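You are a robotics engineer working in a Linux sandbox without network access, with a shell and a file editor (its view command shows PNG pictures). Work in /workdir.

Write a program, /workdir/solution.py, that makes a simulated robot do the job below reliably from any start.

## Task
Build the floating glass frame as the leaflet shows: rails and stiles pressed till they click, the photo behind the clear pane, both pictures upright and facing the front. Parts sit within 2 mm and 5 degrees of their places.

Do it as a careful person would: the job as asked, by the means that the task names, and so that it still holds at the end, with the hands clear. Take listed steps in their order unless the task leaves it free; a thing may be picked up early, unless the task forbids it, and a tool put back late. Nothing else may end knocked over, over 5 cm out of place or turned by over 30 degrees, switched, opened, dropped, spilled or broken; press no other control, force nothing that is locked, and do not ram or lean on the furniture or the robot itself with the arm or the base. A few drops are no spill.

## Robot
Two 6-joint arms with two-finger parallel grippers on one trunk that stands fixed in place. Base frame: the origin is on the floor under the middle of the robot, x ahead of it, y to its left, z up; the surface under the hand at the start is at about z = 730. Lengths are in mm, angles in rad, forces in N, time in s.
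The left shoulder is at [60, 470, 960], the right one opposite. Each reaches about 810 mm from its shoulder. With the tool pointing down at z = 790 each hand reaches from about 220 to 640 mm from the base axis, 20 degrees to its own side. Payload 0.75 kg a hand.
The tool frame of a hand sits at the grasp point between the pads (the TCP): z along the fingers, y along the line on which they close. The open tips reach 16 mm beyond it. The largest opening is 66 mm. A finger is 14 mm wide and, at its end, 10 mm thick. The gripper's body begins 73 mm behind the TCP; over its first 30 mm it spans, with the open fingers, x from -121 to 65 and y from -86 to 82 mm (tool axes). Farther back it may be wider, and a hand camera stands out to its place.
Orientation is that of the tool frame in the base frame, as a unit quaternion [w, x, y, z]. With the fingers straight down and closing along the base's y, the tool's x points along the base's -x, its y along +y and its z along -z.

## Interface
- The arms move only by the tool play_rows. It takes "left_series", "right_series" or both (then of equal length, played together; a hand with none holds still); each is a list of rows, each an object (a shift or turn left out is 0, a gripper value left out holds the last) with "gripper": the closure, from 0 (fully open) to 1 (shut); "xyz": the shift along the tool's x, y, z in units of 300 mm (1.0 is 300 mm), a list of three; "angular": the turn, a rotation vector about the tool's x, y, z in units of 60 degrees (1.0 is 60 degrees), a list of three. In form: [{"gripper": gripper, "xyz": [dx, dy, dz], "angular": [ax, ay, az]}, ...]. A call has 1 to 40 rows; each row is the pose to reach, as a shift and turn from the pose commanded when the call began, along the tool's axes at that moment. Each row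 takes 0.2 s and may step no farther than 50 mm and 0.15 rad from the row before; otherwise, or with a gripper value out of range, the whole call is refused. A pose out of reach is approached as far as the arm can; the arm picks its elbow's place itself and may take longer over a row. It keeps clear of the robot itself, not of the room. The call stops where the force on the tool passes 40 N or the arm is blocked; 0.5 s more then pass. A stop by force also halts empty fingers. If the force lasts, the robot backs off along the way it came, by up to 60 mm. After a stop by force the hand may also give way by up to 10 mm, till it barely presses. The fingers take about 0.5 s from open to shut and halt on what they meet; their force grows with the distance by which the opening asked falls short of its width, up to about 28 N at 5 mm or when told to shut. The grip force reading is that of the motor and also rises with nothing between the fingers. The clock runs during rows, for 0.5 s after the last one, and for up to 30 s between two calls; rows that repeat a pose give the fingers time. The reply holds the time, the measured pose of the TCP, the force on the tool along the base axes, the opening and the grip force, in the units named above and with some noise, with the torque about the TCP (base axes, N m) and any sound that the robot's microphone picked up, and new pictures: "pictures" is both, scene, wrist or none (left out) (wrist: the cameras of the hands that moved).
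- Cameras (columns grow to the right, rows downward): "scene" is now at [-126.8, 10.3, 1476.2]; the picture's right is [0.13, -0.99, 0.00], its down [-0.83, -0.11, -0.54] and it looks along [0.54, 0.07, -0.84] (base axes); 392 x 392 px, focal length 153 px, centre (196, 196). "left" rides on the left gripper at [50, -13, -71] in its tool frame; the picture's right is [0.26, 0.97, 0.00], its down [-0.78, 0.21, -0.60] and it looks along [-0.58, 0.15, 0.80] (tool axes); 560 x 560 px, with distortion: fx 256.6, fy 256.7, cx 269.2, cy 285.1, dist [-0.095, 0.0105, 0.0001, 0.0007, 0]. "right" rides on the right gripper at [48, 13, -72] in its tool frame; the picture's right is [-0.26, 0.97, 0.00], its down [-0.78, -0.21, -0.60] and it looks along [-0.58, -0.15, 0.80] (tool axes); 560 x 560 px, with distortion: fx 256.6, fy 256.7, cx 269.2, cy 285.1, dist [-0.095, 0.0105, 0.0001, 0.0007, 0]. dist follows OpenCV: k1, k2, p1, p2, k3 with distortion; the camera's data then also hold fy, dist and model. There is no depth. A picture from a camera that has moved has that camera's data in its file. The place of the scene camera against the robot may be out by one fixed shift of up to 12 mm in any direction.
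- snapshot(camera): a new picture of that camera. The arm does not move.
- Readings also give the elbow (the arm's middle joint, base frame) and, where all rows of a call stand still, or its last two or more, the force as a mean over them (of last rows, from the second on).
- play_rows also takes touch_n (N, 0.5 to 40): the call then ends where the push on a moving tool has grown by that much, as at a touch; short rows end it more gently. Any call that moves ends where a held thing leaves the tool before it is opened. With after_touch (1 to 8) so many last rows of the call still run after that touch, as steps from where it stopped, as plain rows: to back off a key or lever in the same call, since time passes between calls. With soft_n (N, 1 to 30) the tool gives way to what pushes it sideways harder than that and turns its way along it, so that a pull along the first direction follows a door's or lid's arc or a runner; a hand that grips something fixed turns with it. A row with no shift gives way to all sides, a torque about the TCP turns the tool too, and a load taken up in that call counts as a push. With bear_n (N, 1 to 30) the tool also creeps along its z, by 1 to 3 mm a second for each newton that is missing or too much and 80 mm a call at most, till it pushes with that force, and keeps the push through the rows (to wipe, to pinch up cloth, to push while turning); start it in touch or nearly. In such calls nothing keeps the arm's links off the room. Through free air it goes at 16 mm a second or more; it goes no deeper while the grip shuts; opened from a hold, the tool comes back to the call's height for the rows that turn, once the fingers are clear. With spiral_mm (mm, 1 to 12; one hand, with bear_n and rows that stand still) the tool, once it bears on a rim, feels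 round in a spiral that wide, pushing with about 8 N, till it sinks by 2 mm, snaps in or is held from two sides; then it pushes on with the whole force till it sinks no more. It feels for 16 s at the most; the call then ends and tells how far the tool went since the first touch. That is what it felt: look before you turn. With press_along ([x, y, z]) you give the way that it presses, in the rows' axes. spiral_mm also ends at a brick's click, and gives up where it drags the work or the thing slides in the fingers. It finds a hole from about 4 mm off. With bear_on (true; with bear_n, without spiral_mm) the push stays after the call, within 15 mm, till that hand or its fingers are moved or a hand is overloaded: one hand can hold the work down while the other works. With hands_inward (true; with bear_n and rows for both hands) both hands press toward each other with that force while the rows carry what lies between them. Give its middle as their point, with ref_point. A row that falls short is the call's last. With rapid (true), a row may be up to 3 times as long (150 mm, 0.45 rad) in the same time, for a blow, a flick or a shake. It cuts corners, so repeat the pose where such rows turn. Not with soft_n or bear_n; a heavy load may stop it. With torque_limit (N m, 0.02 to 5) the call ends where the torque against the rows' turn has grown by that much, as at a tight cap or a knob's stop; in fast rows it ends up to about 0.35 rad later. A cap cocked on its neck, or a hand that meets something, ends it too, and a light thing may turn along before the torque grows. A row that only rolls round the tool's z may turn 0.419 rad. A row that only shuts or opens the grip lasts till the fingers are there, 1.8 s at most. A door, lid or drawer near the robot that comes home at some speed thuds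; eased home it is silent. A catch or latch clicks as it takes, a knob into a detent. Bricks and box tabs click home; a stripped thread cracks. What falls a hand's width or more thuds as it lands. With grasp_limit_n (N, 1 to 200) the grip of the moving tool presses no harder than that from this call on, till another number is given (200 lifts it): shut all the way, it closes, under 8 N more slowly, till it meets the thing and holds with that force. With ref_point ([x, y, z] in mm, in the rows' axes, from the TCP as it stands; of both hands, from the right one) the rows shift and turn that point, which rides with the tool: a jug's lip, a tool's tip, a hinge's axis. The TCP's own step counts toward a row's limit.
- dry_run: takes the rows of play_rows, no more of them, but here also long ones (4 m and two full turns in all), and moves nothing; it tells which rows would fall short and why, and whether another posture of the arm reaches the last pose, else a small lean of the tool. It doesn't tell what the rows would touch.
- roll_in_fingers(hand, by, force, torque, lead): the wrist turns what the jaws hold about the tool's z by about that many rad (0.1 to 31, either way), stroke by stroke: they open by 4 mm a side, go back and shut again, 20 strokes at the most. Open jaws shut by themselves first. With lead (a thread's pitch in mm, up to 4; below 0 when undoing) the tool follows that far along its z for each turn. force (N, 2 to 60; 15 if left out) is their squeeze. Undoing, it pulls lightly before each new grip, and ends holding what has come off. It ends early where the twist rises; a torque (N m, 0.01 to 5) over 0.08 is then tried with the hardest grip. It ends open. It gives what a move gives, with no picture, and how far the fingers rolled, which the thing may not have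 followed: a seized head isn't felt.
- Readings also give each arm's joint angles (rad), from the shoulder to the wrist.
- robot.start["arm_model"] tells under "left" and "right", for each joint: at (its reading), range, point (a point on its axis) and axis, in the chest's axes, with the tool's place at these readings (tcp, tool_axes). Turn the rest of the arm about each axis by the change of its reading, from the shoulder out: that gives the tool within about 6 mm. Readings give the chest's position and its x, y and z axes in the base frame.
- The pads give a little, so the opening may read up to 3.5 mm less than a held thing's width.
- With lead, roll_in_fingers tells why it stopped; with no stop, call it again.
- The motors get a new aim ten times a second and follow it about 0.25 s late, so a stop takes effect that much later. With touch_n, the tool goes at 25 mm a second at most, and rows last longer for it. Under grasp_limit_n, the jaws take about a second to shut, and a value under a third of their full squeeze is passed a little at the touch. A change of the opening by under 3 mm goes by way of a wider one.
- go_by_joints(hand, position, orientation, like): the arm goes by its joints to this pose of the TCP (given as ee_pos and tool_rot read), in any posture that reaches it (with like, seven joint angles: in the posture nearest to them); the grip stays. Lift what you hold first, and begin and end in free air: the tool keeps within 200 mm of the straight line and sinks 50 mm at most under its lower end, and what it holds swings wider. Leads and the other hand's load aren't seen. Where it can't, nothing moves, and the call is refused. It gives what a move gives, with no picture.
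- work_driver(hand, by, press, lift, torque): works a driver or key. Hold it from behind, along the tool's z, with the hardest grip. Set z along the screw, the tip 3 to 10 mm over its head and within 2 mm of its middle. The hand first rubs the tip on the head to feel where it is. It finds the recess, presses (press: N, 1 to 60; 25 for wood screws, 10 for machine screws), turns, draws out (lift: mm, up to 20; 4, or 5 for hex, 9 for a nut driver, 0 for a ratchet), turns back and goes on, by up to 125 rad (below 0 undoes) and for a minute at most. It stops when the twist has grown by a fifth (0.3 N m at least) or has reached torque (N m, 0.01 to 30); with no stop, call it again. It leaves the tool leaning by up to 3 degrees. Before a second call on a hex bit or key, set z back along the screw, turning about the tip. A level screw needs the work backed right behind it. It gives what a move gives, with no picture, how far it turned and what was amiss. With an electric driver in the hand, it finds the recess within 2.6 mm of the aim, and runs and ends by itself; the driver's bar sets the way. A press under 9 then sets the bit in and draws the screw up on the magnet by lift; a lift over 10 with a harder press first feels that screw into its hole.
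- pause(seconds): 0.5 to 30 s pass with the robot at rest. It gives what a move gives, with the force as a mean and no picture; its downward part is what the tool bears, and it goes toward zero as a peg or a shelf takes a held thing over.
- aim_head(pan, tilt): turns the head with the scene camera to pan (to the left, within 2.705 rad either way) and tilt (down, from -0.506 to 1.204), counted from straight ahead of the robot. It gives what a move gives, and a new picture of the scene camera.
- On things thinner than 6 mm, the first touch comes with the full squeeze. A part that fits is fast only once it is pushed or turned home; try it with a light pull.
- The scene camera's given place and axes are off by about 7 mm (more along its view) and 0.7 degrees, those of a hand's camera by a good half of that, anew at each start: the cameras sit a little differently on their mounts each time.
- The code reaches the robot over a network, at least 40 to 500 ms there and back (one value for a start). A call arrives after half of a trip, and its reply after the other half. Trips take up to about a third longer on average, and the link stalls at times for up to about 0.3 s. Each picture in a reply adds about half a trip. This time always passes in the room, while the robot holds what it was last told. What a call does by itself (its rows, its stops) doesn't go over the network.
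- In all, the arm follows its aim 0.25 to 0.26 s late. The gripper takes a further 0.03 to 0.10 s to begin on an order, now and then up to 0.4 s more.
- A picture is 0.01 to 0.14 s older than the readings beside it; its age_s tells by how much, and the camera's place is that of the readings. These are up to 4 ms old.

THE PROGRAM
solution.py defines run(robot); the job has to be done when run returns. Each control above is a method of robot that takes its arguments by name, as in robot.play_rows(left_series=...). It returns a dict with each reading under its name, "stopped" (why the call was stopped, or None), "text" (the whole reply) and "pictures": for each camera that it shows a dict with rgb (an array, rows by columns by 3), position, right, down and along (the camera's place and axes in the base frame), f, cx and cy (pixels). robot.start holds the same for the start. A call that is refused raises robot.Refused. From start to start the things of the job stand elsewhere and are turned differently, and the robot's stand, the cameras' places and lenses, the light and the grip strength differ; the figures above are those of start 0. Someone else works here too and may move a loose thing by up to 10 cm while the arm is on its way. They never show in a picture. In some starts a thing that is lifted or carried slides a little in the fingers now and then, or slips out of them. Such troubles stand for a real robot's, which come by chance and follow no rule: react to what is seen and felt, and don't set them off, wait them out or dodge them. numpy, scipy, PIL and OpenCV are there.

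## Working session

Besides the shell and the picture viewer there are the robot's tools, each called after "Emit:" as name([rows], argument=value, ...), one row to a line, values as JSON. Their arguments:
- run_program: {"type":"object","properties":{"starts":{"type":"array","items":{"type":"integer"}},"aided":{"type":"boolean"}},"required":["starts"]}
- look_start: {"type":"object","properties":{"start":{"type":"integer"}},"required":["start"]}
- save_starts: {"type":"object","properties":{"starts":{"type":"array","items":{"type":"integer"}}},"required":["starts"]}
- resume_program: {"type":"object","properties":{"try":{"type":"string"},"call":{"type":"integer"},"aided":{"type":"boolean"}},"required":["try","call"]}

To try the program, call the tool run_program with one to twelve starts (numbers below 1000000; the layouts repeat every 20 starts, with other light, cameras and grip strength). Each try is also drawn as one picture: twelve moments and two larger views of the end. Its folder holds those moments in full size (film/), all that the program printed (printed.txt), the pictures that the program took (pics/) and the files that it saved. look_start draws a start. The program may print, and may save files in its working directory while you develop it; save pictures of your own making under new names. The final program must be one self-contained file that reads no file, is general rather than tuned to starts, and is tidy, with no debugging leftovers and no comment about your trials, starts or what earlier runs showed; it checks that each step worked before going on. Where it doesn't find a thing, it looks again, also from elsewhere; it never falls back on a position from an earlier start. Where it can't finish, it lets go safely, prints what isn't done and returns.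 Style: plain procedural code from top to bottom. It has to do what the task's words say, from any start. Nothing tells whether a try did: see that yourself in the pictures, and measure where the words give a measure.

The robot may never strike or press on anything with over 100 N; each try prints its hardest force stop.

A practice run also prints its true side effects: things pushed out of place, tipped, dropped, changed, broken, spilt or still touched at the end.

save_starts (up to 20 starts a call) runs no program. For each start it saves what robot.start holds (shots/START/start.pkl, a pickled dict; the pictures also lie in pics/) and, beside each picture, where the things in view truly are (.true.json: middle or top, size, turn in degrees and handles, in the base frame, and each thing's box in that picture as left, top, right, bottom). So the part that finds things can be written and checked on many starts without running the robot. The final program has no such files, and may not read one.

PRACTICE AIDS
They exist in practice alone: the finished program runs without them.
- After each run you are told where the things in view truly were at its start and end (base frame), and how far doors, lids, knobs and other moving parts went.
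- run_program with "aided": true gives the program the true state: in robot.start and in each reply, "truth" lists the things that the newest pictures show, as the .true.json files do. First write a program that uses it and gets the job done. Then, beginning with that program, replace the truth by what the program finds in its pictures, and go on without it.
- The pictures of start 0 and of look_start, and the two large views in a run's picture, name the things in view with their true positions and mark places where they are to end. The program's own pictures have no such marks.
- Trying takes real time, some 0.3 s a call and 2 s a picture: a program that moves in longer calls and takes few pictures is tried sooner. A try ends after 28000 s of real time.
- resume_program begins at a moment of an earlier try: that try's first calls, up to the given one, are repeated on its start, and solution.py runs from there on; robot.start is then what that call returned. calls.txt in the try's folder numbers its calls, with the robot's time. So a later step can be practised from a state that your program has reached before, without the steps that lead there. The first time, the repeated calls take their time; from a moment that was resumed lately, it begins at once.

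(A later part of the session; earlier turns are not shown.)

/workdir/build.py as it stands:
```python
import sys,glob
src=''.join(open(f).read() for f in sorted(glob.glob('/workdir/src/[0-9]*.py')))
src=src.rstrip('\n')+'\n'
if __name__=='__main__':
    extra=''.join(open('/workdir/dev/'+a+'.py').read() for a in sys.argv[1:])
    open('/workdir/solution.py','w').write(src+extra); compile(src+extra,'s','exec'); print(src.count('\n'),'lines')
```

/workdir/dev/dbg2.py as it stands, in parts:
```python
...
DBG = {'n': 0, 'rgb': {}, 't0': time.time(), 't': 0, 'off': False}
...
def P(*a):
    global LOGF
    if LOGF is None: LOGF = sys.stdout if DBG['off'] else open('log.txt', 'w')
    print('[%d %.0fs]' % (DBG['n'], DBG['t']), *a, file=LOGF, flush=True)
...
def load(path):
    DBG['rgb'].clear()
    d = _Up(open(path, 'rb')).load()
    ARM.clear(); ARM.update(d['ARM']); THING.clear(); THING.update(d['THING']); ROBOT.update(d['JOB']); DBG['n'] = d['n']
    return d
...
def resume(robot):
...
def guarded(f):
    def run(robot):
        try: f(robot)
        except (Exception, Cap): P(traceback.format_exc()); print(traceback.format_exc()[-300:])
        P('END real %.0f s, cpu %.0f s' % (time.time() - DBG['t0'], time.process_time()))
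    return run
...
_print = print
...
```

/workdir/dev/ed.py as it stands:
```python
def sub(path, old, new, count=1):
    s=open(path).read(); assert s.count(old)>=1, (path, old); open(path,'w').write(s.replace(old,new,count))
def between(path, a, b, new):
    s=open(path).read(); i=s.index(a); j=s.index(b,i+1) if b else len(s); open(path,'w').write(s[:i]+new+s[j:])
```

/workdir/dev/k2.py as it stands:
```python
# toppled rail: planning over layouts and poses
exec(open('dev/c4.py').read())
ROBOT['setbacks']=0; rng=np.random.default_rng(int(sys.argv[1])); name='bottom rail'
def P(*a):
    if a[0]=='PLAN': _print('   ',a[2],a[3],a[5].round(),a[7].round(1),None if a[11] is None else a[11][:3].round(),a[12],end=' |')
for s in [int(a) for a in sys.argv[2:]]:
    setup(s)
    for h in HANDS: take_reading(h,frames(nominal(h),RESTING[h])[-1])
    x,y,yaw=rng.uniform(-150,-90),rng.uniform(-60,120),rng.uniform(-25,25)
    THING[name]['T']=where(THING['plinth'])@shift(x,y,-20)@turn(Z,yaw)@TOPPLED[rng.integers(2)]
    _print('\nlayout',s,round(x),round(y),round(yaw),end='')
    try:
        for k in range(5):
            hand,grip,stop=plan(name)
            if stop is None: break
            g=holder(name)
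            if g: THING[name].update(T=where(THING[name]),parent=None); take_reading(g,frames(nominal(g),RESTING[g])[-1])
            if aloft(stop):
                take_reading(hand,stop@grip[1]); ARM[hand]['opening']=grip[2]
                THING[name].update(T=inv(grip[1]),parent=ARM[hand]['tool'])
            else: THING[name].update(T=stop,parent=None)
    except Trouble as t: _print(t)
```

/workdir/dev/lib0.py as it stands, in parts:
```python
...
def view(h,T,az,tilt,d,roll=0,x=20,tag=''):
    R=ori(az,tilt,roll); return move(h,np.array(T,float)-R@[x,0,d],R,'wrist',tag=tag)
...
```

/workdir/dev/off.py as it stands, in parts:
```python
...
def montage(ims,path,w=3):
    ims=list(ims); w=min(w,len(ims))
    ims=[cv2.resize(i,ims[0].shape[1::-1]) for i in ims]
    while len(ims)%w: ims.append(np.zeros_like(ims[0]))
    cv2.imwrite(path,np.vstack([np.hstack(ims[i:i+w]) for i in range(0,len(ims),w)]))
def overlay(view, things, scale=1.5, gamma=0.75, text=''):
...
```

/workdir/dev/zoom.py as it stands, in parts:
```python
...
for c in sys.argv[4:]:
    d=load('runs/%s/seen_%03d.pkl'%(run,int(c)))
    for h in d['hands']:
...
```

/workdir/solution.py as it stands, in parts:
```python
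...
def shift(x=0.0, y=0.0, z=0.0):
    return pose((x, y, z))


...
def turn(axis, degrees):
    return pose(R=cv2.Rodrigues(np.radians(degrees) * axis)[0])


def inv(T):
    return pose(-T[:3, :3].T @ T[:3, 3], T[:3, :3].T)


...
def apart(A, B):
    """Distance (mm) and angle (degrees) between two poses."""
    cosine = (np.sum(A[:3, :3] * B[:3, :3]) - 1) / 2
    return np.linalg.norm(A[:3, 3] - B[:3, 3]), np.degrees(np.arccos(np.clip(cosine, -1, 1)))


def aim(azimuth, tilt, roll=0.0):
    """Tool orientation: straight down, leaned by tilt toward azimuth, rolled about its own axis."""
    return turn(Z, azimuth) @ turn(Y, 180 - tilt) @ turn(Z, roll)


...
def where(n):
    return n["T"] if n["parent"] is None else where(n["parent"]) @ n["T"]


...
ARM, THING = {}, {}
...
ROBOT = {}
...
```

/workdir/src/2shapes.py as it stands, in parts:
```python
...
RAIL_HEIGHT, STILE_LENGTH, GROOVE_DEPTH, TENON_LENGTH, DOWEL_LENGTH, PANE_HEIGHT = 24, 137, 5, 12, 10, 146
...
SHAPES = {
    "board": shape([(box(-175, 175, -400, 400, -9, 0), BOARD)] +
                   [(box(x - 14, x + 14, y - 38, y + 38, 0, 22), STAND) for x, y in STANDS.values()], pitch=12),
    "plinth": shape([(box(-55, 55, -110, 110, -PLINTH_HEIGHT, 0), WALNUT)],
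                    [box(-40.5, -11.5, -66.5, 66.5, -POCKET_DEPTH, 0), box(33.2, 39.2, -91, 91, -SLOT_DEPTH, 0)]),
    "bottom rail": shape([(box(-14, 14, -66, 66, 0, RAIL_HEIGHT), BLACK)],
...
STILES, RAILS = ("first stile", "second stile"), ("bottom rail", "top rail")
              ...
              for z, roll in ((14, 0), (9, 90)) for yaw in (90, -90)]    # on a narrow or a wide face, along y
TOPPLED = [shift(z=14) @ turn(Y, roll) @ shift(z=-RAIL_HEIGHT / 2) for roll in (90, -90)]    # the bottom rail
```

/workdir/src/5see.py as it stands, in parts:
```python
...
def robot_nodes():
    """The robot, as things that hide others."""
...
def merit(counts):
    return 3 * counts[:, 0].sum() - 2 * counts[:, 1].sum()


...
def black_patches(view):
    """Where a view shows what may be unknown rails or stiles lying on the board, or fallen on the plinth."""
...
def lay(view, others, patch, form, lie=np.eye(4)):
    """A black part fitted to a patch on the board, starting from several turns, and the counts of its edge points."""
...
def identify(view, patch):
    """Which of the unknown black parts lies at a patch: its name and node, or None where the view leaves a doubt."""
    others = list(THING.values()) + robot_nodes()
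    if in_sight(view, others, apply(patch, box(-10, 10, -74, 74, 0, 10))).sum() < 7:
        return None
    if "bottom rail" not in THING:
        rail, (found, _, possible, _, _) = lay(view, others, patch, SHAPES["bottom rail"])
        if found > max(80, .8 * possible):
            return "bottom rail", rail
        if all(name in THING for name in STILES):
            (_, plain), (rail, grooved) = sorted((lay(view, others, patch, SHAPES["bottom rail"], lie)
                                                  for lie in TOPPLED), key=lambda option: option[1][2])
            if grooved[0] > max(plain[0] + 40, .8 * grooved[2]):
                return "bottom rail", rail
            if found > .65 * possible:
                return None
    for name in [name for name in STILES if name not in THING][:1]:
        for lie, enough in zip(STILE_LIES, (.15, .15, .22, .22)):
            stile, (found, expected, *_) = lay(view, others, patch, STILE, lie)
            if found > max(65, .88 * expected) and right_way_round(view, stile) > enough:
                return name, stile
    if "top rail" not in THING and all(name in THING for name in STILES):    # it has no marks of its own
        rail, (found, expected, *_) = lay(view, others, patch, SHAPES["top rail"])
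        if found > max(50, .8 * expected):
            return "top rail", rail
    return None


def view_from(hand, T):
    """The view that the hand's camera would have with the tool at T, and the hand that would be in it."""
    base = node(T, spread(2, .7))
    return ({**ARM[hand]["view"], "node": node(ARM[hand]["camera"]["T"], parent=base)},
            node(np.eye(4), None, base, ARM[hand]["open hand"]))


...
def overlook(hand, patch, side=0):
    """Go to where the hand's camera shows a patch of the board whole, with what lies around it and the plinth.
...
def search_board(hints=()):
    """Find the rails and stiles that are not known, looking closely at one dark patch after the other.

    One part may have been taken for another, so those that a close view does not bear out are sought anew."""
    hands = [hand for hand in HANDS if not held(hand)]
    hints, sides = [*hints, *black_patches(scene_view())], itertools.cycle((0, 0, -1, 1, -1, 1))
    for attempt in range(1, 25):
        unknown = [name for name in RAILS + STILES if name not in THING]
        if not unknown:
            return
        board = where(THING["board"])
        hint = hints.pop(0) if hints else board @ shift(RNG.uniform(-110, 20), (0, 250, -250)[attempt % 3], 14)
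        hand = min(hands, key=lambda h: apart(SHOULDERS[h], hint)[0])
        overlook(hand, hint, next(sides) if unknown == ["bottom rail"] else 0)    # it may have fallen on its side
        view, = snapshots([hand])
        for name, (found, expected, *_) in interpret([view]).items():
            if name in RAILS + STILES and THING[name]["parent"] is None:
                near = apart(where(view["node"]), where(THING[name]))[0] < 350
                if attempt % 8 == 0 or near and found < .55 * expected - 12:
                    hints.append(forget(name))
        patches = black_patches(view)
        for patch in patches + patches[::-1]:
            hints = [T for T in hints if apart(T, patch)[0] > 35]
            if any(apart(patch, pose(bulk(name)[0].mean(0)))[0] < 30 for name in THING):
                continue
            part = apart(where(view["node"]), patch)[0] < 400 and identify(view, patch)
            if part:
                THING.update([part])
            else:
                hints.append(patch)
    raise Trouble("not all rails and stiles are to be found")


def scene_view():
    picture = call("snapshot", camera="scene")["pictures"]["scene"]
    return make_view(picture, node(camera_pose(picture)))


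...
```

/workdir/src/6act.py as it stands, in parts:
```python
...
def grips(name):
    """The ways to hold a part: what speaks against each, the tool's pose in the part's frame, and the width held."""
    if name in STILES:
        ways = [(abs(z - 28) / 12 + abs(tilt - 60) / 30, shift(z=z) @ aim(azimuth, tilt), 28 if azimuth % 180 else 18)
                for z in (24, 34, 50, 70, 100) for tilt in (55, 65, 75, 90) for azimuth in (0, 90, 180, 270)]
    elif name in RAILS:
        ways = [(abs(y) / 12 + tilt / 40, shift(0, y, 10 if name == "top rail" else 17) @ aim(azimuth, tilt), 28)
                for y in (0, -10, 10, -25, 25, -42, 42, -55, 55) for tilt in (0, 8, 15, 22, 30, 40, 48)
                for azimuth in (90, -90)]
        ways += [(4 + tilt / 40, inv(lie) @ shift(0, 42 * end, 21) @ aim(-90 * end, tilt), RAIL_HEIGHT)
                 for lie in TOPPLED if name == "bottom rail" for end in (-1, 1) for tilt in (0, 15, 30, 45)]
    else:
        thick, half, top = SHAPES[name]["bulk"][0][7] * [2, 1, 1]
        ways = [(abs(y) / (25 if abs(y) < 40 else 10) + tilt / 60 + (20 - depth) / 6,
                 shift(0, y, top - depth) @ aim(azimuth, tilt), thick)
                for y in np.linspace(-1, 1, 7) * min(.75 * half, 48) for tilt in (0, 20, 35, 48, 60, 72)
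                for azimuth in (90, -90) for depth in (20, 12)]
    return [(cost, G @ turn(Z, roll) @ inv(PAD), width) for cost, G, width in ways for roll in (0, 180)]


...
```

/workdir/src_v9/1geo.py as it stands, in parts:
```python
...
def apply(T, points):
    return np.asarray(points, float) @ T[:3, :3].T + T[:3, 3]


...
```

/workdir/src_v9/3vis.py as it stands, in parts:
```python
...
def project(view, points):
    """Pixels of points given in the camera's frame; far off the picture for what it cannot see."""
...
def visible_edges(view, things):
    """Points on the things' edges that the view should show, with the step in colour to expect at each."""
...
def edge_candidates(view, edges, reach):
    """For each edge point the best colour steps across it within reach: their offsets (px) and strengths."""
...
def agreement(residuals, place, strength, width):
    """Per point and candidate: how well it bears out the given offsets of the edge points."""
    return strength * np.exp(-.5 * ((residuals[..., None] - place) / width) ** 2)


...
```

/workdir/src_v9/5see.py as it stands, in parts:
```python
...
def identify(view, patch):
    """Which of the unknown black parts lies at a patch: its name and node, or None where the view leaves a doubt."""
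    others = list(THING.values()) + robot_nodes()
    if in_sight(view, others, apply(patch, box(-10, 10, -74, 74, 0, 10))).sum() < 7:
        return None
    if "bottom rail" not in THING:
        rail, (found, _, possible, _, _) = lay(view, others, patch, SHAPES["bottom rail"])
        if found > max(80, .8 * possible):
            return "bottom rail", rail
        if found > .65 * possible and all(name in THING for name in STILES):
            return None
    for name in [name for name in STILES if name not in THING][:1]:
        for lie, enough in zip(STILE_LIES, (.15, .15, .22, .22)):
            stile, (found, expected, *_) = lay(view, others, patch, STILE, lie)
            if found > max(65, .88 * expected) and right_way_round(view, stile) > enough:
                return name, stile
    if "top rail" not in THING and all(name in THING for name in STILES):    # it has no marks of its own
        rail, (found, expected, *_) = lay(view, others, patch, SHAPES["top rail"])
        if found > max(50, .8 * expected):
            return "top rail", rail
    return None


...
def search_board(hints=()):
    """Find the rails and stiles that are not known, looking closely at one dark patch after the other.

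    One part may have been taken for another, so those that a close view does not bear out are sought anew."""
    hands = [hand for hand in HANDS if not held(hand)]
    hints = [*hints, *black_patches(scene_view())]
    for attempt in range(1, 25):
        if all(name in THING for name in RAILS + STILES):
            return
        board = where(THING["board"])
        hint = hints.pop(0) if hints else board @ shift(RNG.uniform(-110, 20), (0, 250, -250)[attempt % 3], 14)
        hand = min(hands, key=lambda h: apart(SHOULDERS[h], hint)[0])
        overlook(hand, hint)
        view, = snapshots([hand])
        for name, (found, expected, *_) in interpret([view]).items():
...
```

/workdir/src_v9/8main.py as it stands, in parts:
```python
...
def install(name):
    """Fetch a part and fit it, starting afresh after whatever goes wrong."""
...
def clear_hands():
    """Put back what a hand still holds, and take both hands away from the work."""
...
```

View /workdir/pics/a.png

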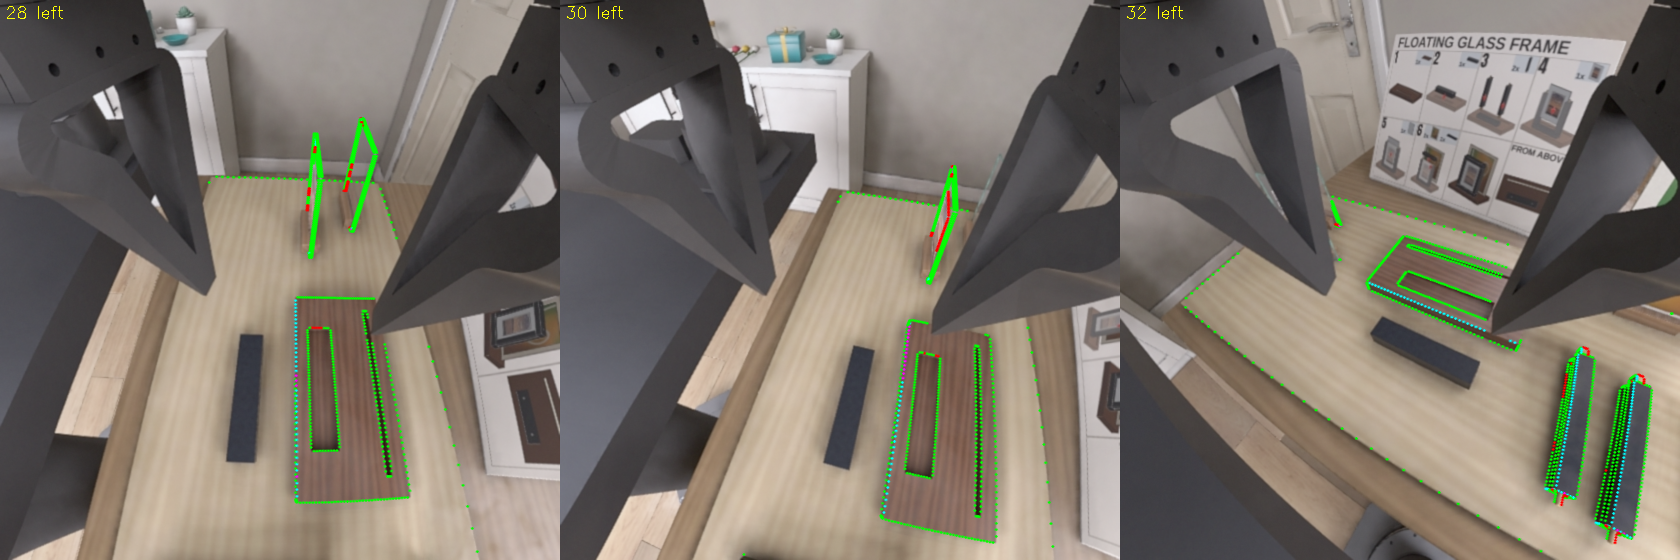

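```bash
cd /workdir && cat > /tmp/e6.py <<'EOF'
exec(open('dev/ed.py').read())
between('src/2shapes.py','TOPPLED = ',None,'''FALLEN = [shift(z=z) @ turn(Y, roll) @ shift(z=-RAIL_HEIGHT / 2)
          for z, roll in ((14, 90), (14, -90), (12, 180))]    # the bottom rail on either side, or upside down
''')
between('src/5see.py','''        if all(name in THING for name in STILES):
            (_, plain)''','''    for name in [name for name in STILES if''','''        if found > .65 * possible and all(name in THING for name in STILES):
            return None
''')
sub('src/5see.py','''def view_from(hand, T):''','''def fallen_rail(view, patch):
    """The bottom rail's name and node, if a view clearly shows it lying at a patch with its groove not on top."""
    others = list(THING.values()) + robot_nodes()
    (_, upright), *fits = (lay(view, others, patch, SHAPES["bottom rail"], lie) for lie in [np.eye(4), *FALLEN])
    _, (_, second), (rail, best) = sorted(fits, key=lambda fitted: merit(fitted[1][None]))
    if merit((best - second)[None]) > 30 and best[0] > max(85, .7 * best[2], upright[0] - 15):
        return "bottom rail", rail
    return None


def view_from(hand, T):''')
sub('src/5see.py','''    hints, sides = [*hints, *black_patches(scene_view())], itertools.cycle((0, 0, -1, 1, -1, 1))
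''','''    hints = [*hints, *black_patches(scene_view())]
''')
sub('src/5see.py','''        overlook(hand, hint, next(sides) if unknown == ["bottom rail"] else 0)    # it may have fallen on its side
''','''        fallen = unknown == ["bottom rail"] and ROBOT["setbacks"] > 0 and attempt > 2
        overlook(hand, hint, (-1, 1, 0)[attempt % 3] if fallen else 0)
''')
sub('src/5see.py','''            part = apart(where(view["node"]), patch)[0] < 400 and identify(view, patch)
''','''            near = apart(where(view["node"]), patch)[0] < 400
            part = near and (identify(view, patch) or fallen and fallen_rail(view, patch))
''')
between('src/6act.py','''        ways += [(4 + tilt / 40''','''    else:
        thick''','''        ways += [(4 + tilt / 40, inv(lie) @ shift(0, 42 * end, height - 7) @ aim(-90 * end, tilt), width)
                 for lie, height, width in zip(FALLEN, (28, 28, 24), (24, 24, 28)) if name == "bottom rail"
                 for end in (-1, 1) for tilt in (0, 15, 30, 45)]
''')
EOF
python /tmp/e6.py; python build.py; awk 'length>120{print FILENAME": "FNR": "length}' solution.py
sed -i 's/TOPPLED\[rng.integers(2)\]/FALLEN[2]/' dev/k2.py
cat > dev/k5.py <<'EOF'
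# fallen_rail on saved views
exec(open('dev/off.py').read()); exec(open('dev/dbg2.py').read()); DBG['off']=True
import glob
for run,a,b in (('043_start194',50,64),('043_start194',125,150),('043_start188',26,42),('043_start192',36,60),('039_start234',50,64),('039_start234',86,112)):
    out=[]
    for f in sorted(glob.glob('runs/%s/seen_*.pkl'%run)):
        n=int(f[-7:-4])
        if not a<=n<=b: continue
        d=load(f); v=ARM[d['hands'][0]]['view']
        if [x for x in RAILS+STILES if x not in THING]!=['bottom rail']: continue
        for p in black_patches(v):
            if apart(where(v['node']),p)[0]<400:
                r=fallen_rail(v,p); out.append('%d:%s'%(n,r and (where(r[1])[:3,2].round().astype(int)+0)))
    _print(run,*out,flush=True)
EOF
(timeout 200 python -u dev/k2.py 1 8 4 > /tmp/k1.txt 2>&1 &); timeout 200 python dev/k5.py; cat /tmp/k1.txt
```

```text
1956 lines
043_start194 54:[-1  0  0] 56:None 63:[-1  0  0]
043_start194 129:None 131:None 135:None 143:None 145:None
043_start188 28:[ 0  0 -1] 30:[ 0  0 -1] 32:None 34:[ 0  0 -1] 36:None 38:[ 0  0 -1] 40:None 42:[ 0  0 -1]
043_start192 48:[ 0  0 -1] 50:None 52:None 54:[ 0  0 -1] 56:None 58:None 60:None

layout 8 -119 111 -18    left cost 4.0 [ -0. -42.   7.] [0. 0. 1.] [-172. -165.  220.] 14.0s |    right cost 0.2 [ 0.  0. 17.] [ 0.  -0.1 -1. ] [-142. -129.  -20.] 29.6s |    left cost 0.0 [ 0.  0. 17.] [ 0.  0. -1.] None 4.1s |
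layout 4 -93 -4 -4    left cost 4.4 [-0. 42.  7.] [ 0.  -0.3  1. ] [-109.    3.  221.] 14.2s |    right cost 0.4 [ 0.  0. 17.] [ 0.   0.3 -1. ] [-172.  -53.  -20.] 21.6s |    left cost 0.8 [ 0.  0. 17.] [ 0.  -0.5 -0.9] None 2.7s |
```

```bash
cd /workdir && cat > dev/k6.py <<'EOF'
exec(open('dev/off.py').read()); exec(open('dev/dbg2.py').read()); DBG['off']=True
ims=[]
for run,ns in (('043_start194',(129,131,135)),('039_start234',(64,91,110))):
    for n in ns:
        d=load('runs/%s/seen_%03d.pkl'%(run,n)); v=ARM[d['hands'][0]]['view']; others=list(THING.values())+robot_nodes()
        ps=black_patches(v); p=min(ps,key=lambda p:apart(p,where(THING['plinth'])@shift(-80,0,0))[0]); t=time.time()
        fits=[lay(v,others,p,SHAPES['bottom rail'],lie) for lie in [np.eye(4),*FALLEN]]
        _print(run,n,[f[1][:3].round().astype(int).tolist() for f in fits],'%.1fs'%(time.time()-t),flush=True)
        best=max(fits,key=lambda f:f[1][0])[0]; im=overlay(v,others+[best],2.5,.6) if 0 else None
        px=project(v,apply(inv(where(v['node'])),[p[:3,3]]))[0]; v2=dict(v); S=3
        im=np.clip(v['image']-12,0,255)[...,::-1]; im=(255*(im/255)**.6).astype(np.uint8); im=cv2.resize(im,None,fx=S,fy=S,interpolation=cv2.INTER_CUBIC)
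        e=visible_edges(v,others+[best]); pl,st=edge_candidates(v,e,3); ok=agreement(np.zeros(len(pl)),pl,st,.8).max(1)>.2
        for q,o,s in zip(e['pixels'],ok,e['signed']):
            if s: cv2.circle(im,tuple(((q+.5)*S).astype(int)),1,(0,255,0) if o else (0,0,255),-1)
        im=cv2.copyMakeBorder(im,300,300,300,300,cv2.BORDER_CONSTANT); x,y=(px*S+300).astype(int); ims.append(im[y-240:y+240,x-240:x+240])
montage(ims,'pics/a.png',3)
EOF
timeout 150 python dev/k6.py
```

```text
043_start194 129 [[98, 114, 214], [67, 114, 114], [147, 194, 214], [94, 114, 114]] 14.4s
043_start194 131 [[63, 100, 201], [80, 124, 171], [73, 85, 85], [82, 114, 114]] 15.8s
043_start194 135 [[69, 101, 197], [69, 120, 173], [51, 97, 97], [59, 97, 97]] 12.8s
039_start234 64 [[81, 121, 213], [108, 108, 108], [162, 162, 202], [73, 112, 112]] 7.1s
039_start234 91 [[81, 123, 215], [109, 109, 109], [211, 211, 214], [74, 114, 114]] 7.8s
039_start234 110 [[87, 123, 214], [114, 114, 114], [172, 172, 212], [79, 114, 114]] 10.1s
```

View /workdir/pics/a.png

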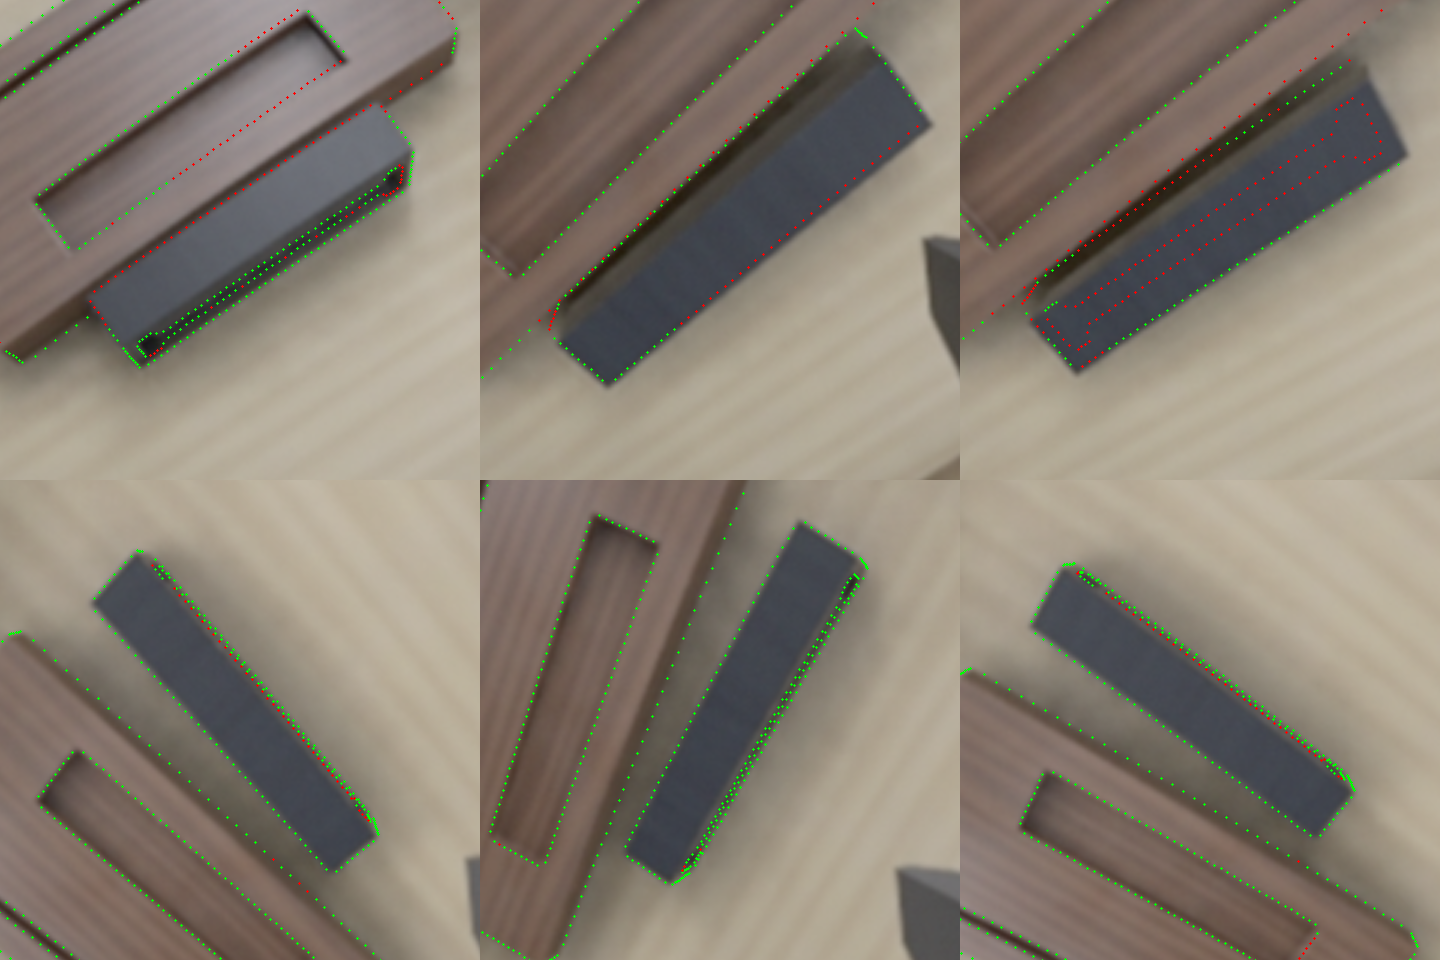

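```bash
cd /workdir && python - <<'EOF'
exec(open('dev/ed.py').read())
sub('src/5see.py','''if attempt % 8 == 0 or near and''','''if attempt % 8 == 0 and not fallen or near and''')
EOF
echo "043_start188 28" > resume.txt; cat > dev/t21.py <<'EOF'
# practice: go on from a moment at which the bottom rail lies on a wrong face
_fr = fallen_rail
def fallen_rail(view, patch):
    r = _fr(view, patch); P('FALLEN', r and where(r[1])[:3, 2], 'cam', (inv(patch) @ where(view['node']))[:3, 3].round()); return r
def run(robot):
    resume(robot); ROBOT['setbacks'] = 1; DBG['cap'] = 94 + 200
    search_board([where(THING['plinth']) @ shift(-105, -10, -6)])
    install('bottom rail')
    clear_hands()
DBG['allow'] = 400
run = guarded(run)
EOF
python build.py dbg2 t21
```

```text
1956 lines
```

Emit:
resume_program(try="043_start188", call=28)

```text
start 188: the program ran to its end; ended at 242 s after 27 calls; force stops 0; side effects: none; picture: runs/044_start188/film.png
truly, at the start (base frame, mm): sunset photo pane middle [443.0, 390.0, 816.0], turned -90.0 degrees; clear cover pane middle [518.0, 450.0, 816.0], turned -90.0 degrees; backdrop picture middle [538.0, -105.0, 850.0], turned -90.0 degrees; mortised bottom rail middle [317.0, 408.0, 751.0], turned 146.0 degrees; grooved stile middle [368.0, -32.0, 753.0], turned -88.0 degrees; grooved stile middle [360.0, -86.0, 753.0], turned -93.0 degrees; nailed top rail middle [365.0, -170.0, 747.0], turned -2.0 degrees; floating frame parts board middle [425.0, 150.0, 745.0], turned -90.0 degrees; weighted plinth middle [475.0, 150.0, 749.0], turned -90.0 degrees; round foot middle [520.0, -345.0, 739.0], turned -90.0 degrees; tapered stem middle [610.0, -345.0, 741.0], turned -90.0 degrees; floating glass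 frame leaflet middle [764.0, 240.0, 863.0], turned -100.0 degrees; finial collar middle [520.0, -425.0, 735.0], turned -90.0 degrees
truly, at the end (base frame, mm): sunset photo pane middle [443.0, 390.0, 816.0], turned -90.0 degrees; clear cover pane middle [518.0, 450.0, 816.0], turned -90.0 degrees; backdrop picture middle [538.0, -105.0, 850.0], turned -90.0 degrees; mortised bottom rail middle [396.0, 137.0, 753.0], turned 91.0 degrees; grooved stile middle [368.0, -32.0, 753.0], turned -88.0 degrees; grooved stile middle [360.0, -86.0, 753.0], turned -93.0 degrees; nailed top rail middle [365.0, -170.0, 747.0], turned -2.0 degrees; floating frame parts board middle [425.0, 150.0, 745.0], turned -90.0 degrees; weighted plinth middle [475.0, 150.0, 749.0], turned -90.0 degrees; round foot middle [520.0, -345.0, 739.0], turned -90.0 degrees; tapered stem middle [610.0, -345.0, 741.0], turned -90.0 degrees; finial collar middle [520.0, -425.0, 735.0], turned -90.0 degrees; candle cup middle [610.0, -425.0, 747.0], turned -90.0 degrees; spool spindle middle [700.0, -345.0, 745.0], turned -90.0 degrees; ball bead middle [520.0, -515.0, 744.0], turned -90.0 degrees
RESUMED (np.float64(1.6609319778874765), '/workdir/runs/043_start188/seen_028.pkl')
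no grip on the bottom rail leads to its place; trying again
no grip on the bottom rail leads to its place; trying again
no grip on the bottom rail leads to its place; trying again
no grip on the bottom rail leads to its place; trying again
no grip on the bottom rail leads to its place; trying again
no grip on the bottom rail leads to its place; trying again
no grip on the bottom rail leads to its place; trying again
no grip on the bottom rail leads to its place; trying again
in install
    if THING[name]['parent'] is not THING['plinth']: _install(name)
                                                     ~~~~~~~~^^^^^^
  File "solution.py", line 1933, in install
    raise Trouble(f"the {name} could not be fitted")
<run_path>.Trouble: the bottom rail could not be fitted
```

```bash
cd /workdir && ls && cp -r src src_v10 && wc -l src/*.py
```

```text
build.py
dev
lg
lq
lr
ph
pics
resume.txt
runs
shots
solution.py
src
src_v1
src_v2
src_v3
src_v4
src_v5
src_v6
src_v7
src_v8
src_v9
start0
tab.py
   78 src/1geo.py
  137 src/2shapes.py
  255 src/3vis.py
  380 src/4arm.py
  377 src/5see.py
  337 src/6act.py
  319 src/7fit.py
   73 src/8main.py
 1956 total
```

```bash
cd /workdir && diff -r src_v9 src | grep -v '^Only' | head -400
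```

```text
diff -r src_v9/2shapes.py src/2shapes.py
135a136,137
> FALLEN = [shift(z=z) @ turn(Y, roll) @ shift(z=-RAIL_HEIGHT / 2)
>           for z, roll in ((14, 90), (14, -90), (12, 180))]    # the bottom rail on either side, or upside down
diff -r src_v9/5see.py src/5see.py
173,177c173,180
<     """Where a view shows what may be rails or stiles lying on the board, other than those that are known."""
<     region, hiding = where(THING["board"]) @ shift(z=14), list(THING.values()) + robot_nodes()
<     known = body([s for name in THING if name != "board" for s in bulk(name)] + bulk("board")[1:])[0]
<     return [T for T in dark_patches(view, hiding, region, (360, 810), (30, 134), (1, .5, -.5), 6, .45)
<             if distance(T[None, :3, 3], known) > 20]
---
>     """Where a view shows what may be unknown rails or stiles lying on the board, or fallen on the plinth."""
>     hiding, patches = list(THING.values()) + robot_nodes(), []
>     for ground, size, room in (("board", (360, 810), 20), ("plinth", (200, 350), 8)):
>         region, extent = where(THING[ground]) @ shift(z=14), SHAPES[ground]["bulk"][0][7, :2]
>         known = body([s for name in THING if name not in ("board", ground) for s in bulk(name)] + bulk("board")[1:])[0]
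>         patches += [T for T in dark_patches(view, hiding, region, size, (30, 134), (1, .5, -.5), 6, .45)
>                     if distance(T[None, :3, 3], known) > room and (np.abs((inv(region) @ T)[:2, 3]) < extent).all()]
>     return patches
241a245,254
> def fallen_rail(view, patch):
>     """The bottom rail's name and node, if a view clearly shows it lying at a patch with its groove not on top."""
>     others = list(THING.values()) + robot_nodes()
>     (_, upright), *fits = (lay(view, others, patch, SHAPES["bottom rail"], lie) for lie in [np.eye(4), *FALLEN])
>     _, (_, second), (rail, best) = sorted(fits, key=lambda fitted: merit(fitted[1][None]))
>     if merit((best - second)[None]) > 30 and best[0] > max(85, .7 * best[2], upright[0] - 15):
>         return "bottom rail", rail
>     return None
> 
> 
268,270c281,285
< def overlook(hand, patch):
<     """Go to where the hand's camera shows a patch of the board whole, with what lies around it and the plinth."""
<     spot = patch[:3, 3]
---
> def overlook(hand, patch, side=0):
>     """Go to where the hand's camera shows a patch of the board whole, with what lies around it and the plinth.
> 
>     The view is from above, or slants in from one of the patch's long sides."""
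>     spot, upward = patch[:3, 3], patch[:3, :3] @ [2.4 * side, 0, 3 if side else 1]
277d291
<         steep = -unit(spot - where(view["node"])[:3, 3])[2]
279c293
<         return np.dot(shares, [3, 1, .4]) + steep
---
>         return np.dot(shares, [3, 1, .4]) + unit(where(view["node"])[:3, 3] - spot) @ upward
298c312,313
<         if all(name in THING for name in RAILS + STILES):
---
>         unknown = [name for name in RAILS + STILES if name not in THING]
>         if not unknown:
303c318,319
<         overlook(hand, hint)
---
>         fallen = unknown == ["bottom rail"] and ROBOT["setbacks"] > 0 and attempt > 2
>         overlook(hand, hint, (-1, 1, 0)[attempt % 3] if fallen else 0)
308c324
<                 if attempt % 8 == 0 or near and found < .55 * expected - 12:
---
>                 if attempt % 8 == 0 and not fallen or near and found < .55 * expected - 12:
315c331,332
<             part = apart(where(view["node"]), patch)[0] < 400 and identify(view, patch)
---
>             near = apart(where(view["node"]), patch)[0] < 400
>             part = near and (identify(view, patch) or fallen and fallen_rail(view, patch))
diff -r src_v9/6act.py src/6act.py
62a63,65
>         ways += [(4 + tilt / 40, inv(lie) @ shift(0, 42 * end, height - 7) @ aim(-90 * end, tilt), width)
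>                  for lie, height, width in zip(FALLEN, (28, 28, 24), (24, 24, 28)) if name == "bottom rail"
>                  for end in (-1, 1) for tilt in (0, 15, 30, 45)]
148,149c151,153
<     options = [(to_take[best] + to_fit[best], *ways[best], None)]
<     if options[0][0] > to_fit.min() + 3 and not (giver and name in STANDS):
---
>     direct = np.inf if giver and name not in STANDS else to_take[best] + to_fit[best]    # once rolled, it is laid down
>     options = [(direct, *ways[best], None)]
>     if direct > to_fit.min() + 3 and not (giver and name in STANDS):
155c159
<         if name in STILES and not giver and min(option[0] for option in options) == np.inf:
---
>         if name not in STANDS and not giver and min(option[0] for option in options) == np.inf:
182,186c186,195
<     """Ways to pass a stile that lies on a wide face to the other hand, which can lay it on a narrow one."""
<     at_top = [(cost, hand, grip) for cost, hand, grip in first if (grip[1] @ PAD)[2, 3] > 90]
<     at_foot = [(0, hand, (cost, G, width)) for hand, (cost, G, width) in ways
<                if (G @ PAD)[2, 3] < 40 and abs(G[0, 2]) > .99]
<     return [detour(name, stop, [way], at_foot) for stop, way in zip(meeting_spots(name), itertools.cycle(at_top))]
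---
>     """Ways to pass a part that has fallen on a wrong face to the other hand, which can lay it on a right one."""
>     if name in STILES:
>         giving = [(cost, hand, grip) for cost, hand, grip in first if (grip[1] @ PAD)[2, 3] > 90]
>         laying = [(0, hand, (cost, G, width)) for hand, (cost, G, width) in ways
>                   if (G @ PAD)[2, 3] < 40 and abs(G[0, 2]) > .99]
>     else:
>         giving = first
>         laying = [(0, hand, (cost, G, width)) for hand, (cost, G, width) in ways
>                   if 20 < abs((G @ PAD)[1, 3]) < 30 and -.9 < G[2, 2] < -.7]
>     return [detour(name, stop, [way], laying) for stop, way in zip(meeting_spots(name), itertools.cycle(giving))]
190c199
<     """Random poses in which a part would lie free on the board: as it lies now, or a held stile on a narrow face."""
---
>     """Random poses in which a part would lie free on the board: as it lies now, or if it is held, on a right face."""
194,196c203,207
<         T = shift(z=BOARD_TOP) @ STILE_LIES[0] @ turn(Z, RNG.choice([0, 180])) if holder(name) else where(THING[name])
<         spot = apply(board, [RNG.uniform(-150, 50), RNG.uniform(-330, 330), 0]) * [1, 1, 0]
<         stop = pose(spot) @ turn(Z, RNG.uniform(-180, 180)) @ pose(-bulk(name, T)[0].mean(0) * [1, 1, 0]) @ T
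---
>         lie = STILE_LIES[0] @ turn(Z, RNG.choice([0, 180])) if name in STILES else np.eye(4)
>         T = lie if holder(name) else where(THING[name])
>         corners = bulk(name, T)[0]
>         spot = board @ shift(RNG.uniform(-150, 50), RNG.uniform(-330, 330)) @ turn(Z, RNG.uniform(-180, 180))
>         stop = spot @ shift(*-corners[:, :2].mean(0), -corners[:, 2].min()) @ T
```

```bash
cd /workdir && python build.py && awk 'length>120' solution.py | wc -l && python -m py_compile solution.py && wc -l solution.py && cp solution.py src_v10/solution_final.txt && grep -n -i -E "start [0-9]|trial|debug|run [0-9]|truth|pickle|open\(" solution.py; python -m pyflakes solution.py 2>&1 | head; (timeout 200 python dev/fake.py -q 4 2>&1 | tail -15)
```

```text
1956 lines
0
1956 solution.py
391:        trials = centre + RNG.standard_normal((1500, len(centre))) @ np.linalg.cholesky(scatter).T
392:        trials[0], trials[1] = centre, 0
393:        cells = np.clip(np.rint((trials @ (J @ ways).T + J @ mean + 70) * 2), 0, len(grid) - 1).astype(int)
394:        cost = 1.5 * np.sum(trials ** 2, axis=1) - table[np.arange(len(J)), cells].sum(1) * 260 / max(len(J), 100)
395:        best = trials[np.argsort(cost)[:40]]
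python3.13: No module named pyflakes

layout 4 [575.  50.]
  bottom l 4.5 [42 17] ->  bottom l 0.8 [ 0 17]  first  r 0.8 [ 0 24] ->  first  l 0.5 [ 0 24]  second r 0.5 [ 0 24]  photo  l 2.7 [ 13 134]  clear  l 1.0 [  0 126]  top ra r 0.0 [ 0 10] ->  top ra l 1.2 [ 0 10]  backdr r 2.5 [-32 195] ->  backdr l 2.5 [ 32 195] t 629
```

```bash
cd /workdir && grep -n "trials\|samples" src/*.py
```

```text
src/2shapes.py:63:    samples = [np.zeros((0, 8))]
src/2shapes.py:68:            samples.append(np.c_[np.linspace(a, b, n + 2)[1:-1], np.tile([*(b - a) / length, radius, k], (n, 1))])
src/2shapes.py:69:    samples = np.vstack(samples)
src/2shapes.py:73:            "points": samples[:, :3], "tangents": samples[:, 3:6], "radii": samples[:, 6],
src/2shapes.py:74:            "lines": samples[:, 7].astype(int), "crosswise": np.abs(samples[:, 3 + longest]) < .5}
src/3vis.py:166:    """The change of the poses that most edge points agree on, by sampling ever closer to the best samples."""
src/3vis.py:176:        trials = centre + RNG.standard_normal((1500, len(centre))) @ np.linalg.cholesky(scatter).T
src/3vis.py:177:        trials[0], trials[1] = centre, 0
src/3vis.py:178:        cells = np.clip(np.rint((trials @ (J @ ways).T + J @ mean + 70) * 2), 0, len(grid) - 1).astype(int)
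src/3vis.py:179:        cost = 1.5 * np.sum(trials ** 2, axis=1) - table[np.arange(len(J)), cells].sum(1) * 260 / max(len(J), 100)
src/3vis.py:180:        best = trials[np.argsort(cost)[:40]]
src/4arm.py:203:            samples = np.linspace(a, b, int(way_length(a, b) / 22) + 2)[1:]
src/4arm.py:206:                             for q in samples[RNG.permutation(len(samples))])
```

```bash
cd /workdir && sed -n 165,188p src/3vis.py && sed -i '166,185s/\btrials\b/draws/g' src/3vis.py && grep -n "draws\|trials" src/*.py && python build.py && awk 'length>120' solution.py | wc -l && python -m py_compile solution.py && cp src/3vis.py src_v10/ && cp solution.py src_v10/solution_final.txt; tail -5 solution.py
```

```text
def coarse_search(J, place, strength, mean, cov):
    """The change of the poses that most edge points agree on, by sampling ever closer to the best samples."""
    pick = RNG.permutation(len(J))[:300]
    J, place, strength = J[pick], place[pick], strength[pick]
    root = np.linalg.cholesky(cov)
    _, effect, ways = np.linalg.svd(J @ root, full_matrices=False)
    ways = root @ ways[:int(np.clip(np.sum(effect > 8), 1, 14))].T
    grid = np.arange(-70, 70.1, .5)
    centre, scatter = np.zeros(ways.shape[1]), np.eye(ways.shape[1])
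    for width in (4, 3, 2.5, 2, 1.6, 1.3, 1.1, 1):
        table = np.log1p(4 * agreement(grid[:, None], place, strength, width).max(2)).T.astype(np.float32)
        trials = centre + RNG.standard_normal((1500, len(centre))) @ np.linalg.cholesky(scatter).T
        trials[0], trials[1] = centre, 0
        cells = np.clip(np.rint((trials @ (J @ ways).T + J @ mean + 70) * 2), 0, len(grid) - 1).astype(int)
        cost = 1.5 * np.sum(trials ** 2, axis=1) - table[np.arange(len(J)), cells].sum(1) * 260 / max(len(J), 100)
        best = trials[np.argsort(cost)[:40]]
        centre = best[:10].mean(0)
        scatter = .8 * np.cov(best.T) + .1 * scatter
    return mean + ways @ best[0]


def joint_covariance(nodes):
    cov = np.zeros((6 * len(nodes),) * 2)
    for k, n in enumerate(nodes):
src/3vis.py:176:        draws = centre + RNG.standard_normal((1500, len(centre))) @ np.linalg.cholesky(scatter).T
src/3vis.py:177:        draws[0], draws[1] = centre, 0
src/3vis.py:178:        cells = np.clip(np.rint((draws @ (J @ ways).T + J @ mean + 70) * 2), 0, len(grid) - 1).astype(int)
src/3vis.py:179:        cost = 1.5 * np.sum(draws ** 2, axis=1) - table[np.arange(len(J)), cells].sum(1) * 260 / max(len(J), 100)
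src/3vis.py:180:        best = draws[np.argsort(cost)[:40]]
src/6act.py:30:    """The signs along x and y of the corner that goes in first. An arm draws a part more gently than it pushes."""
1956 lines
0
            install(to_do[0])
            print(f"The {to_do.pop(0)} is in its place.")
    except Trouble as trouble:
        print(f"Giving up: {trouble}. Not fitted: {', '.join(to_do)}.")
    clear_hands()
```

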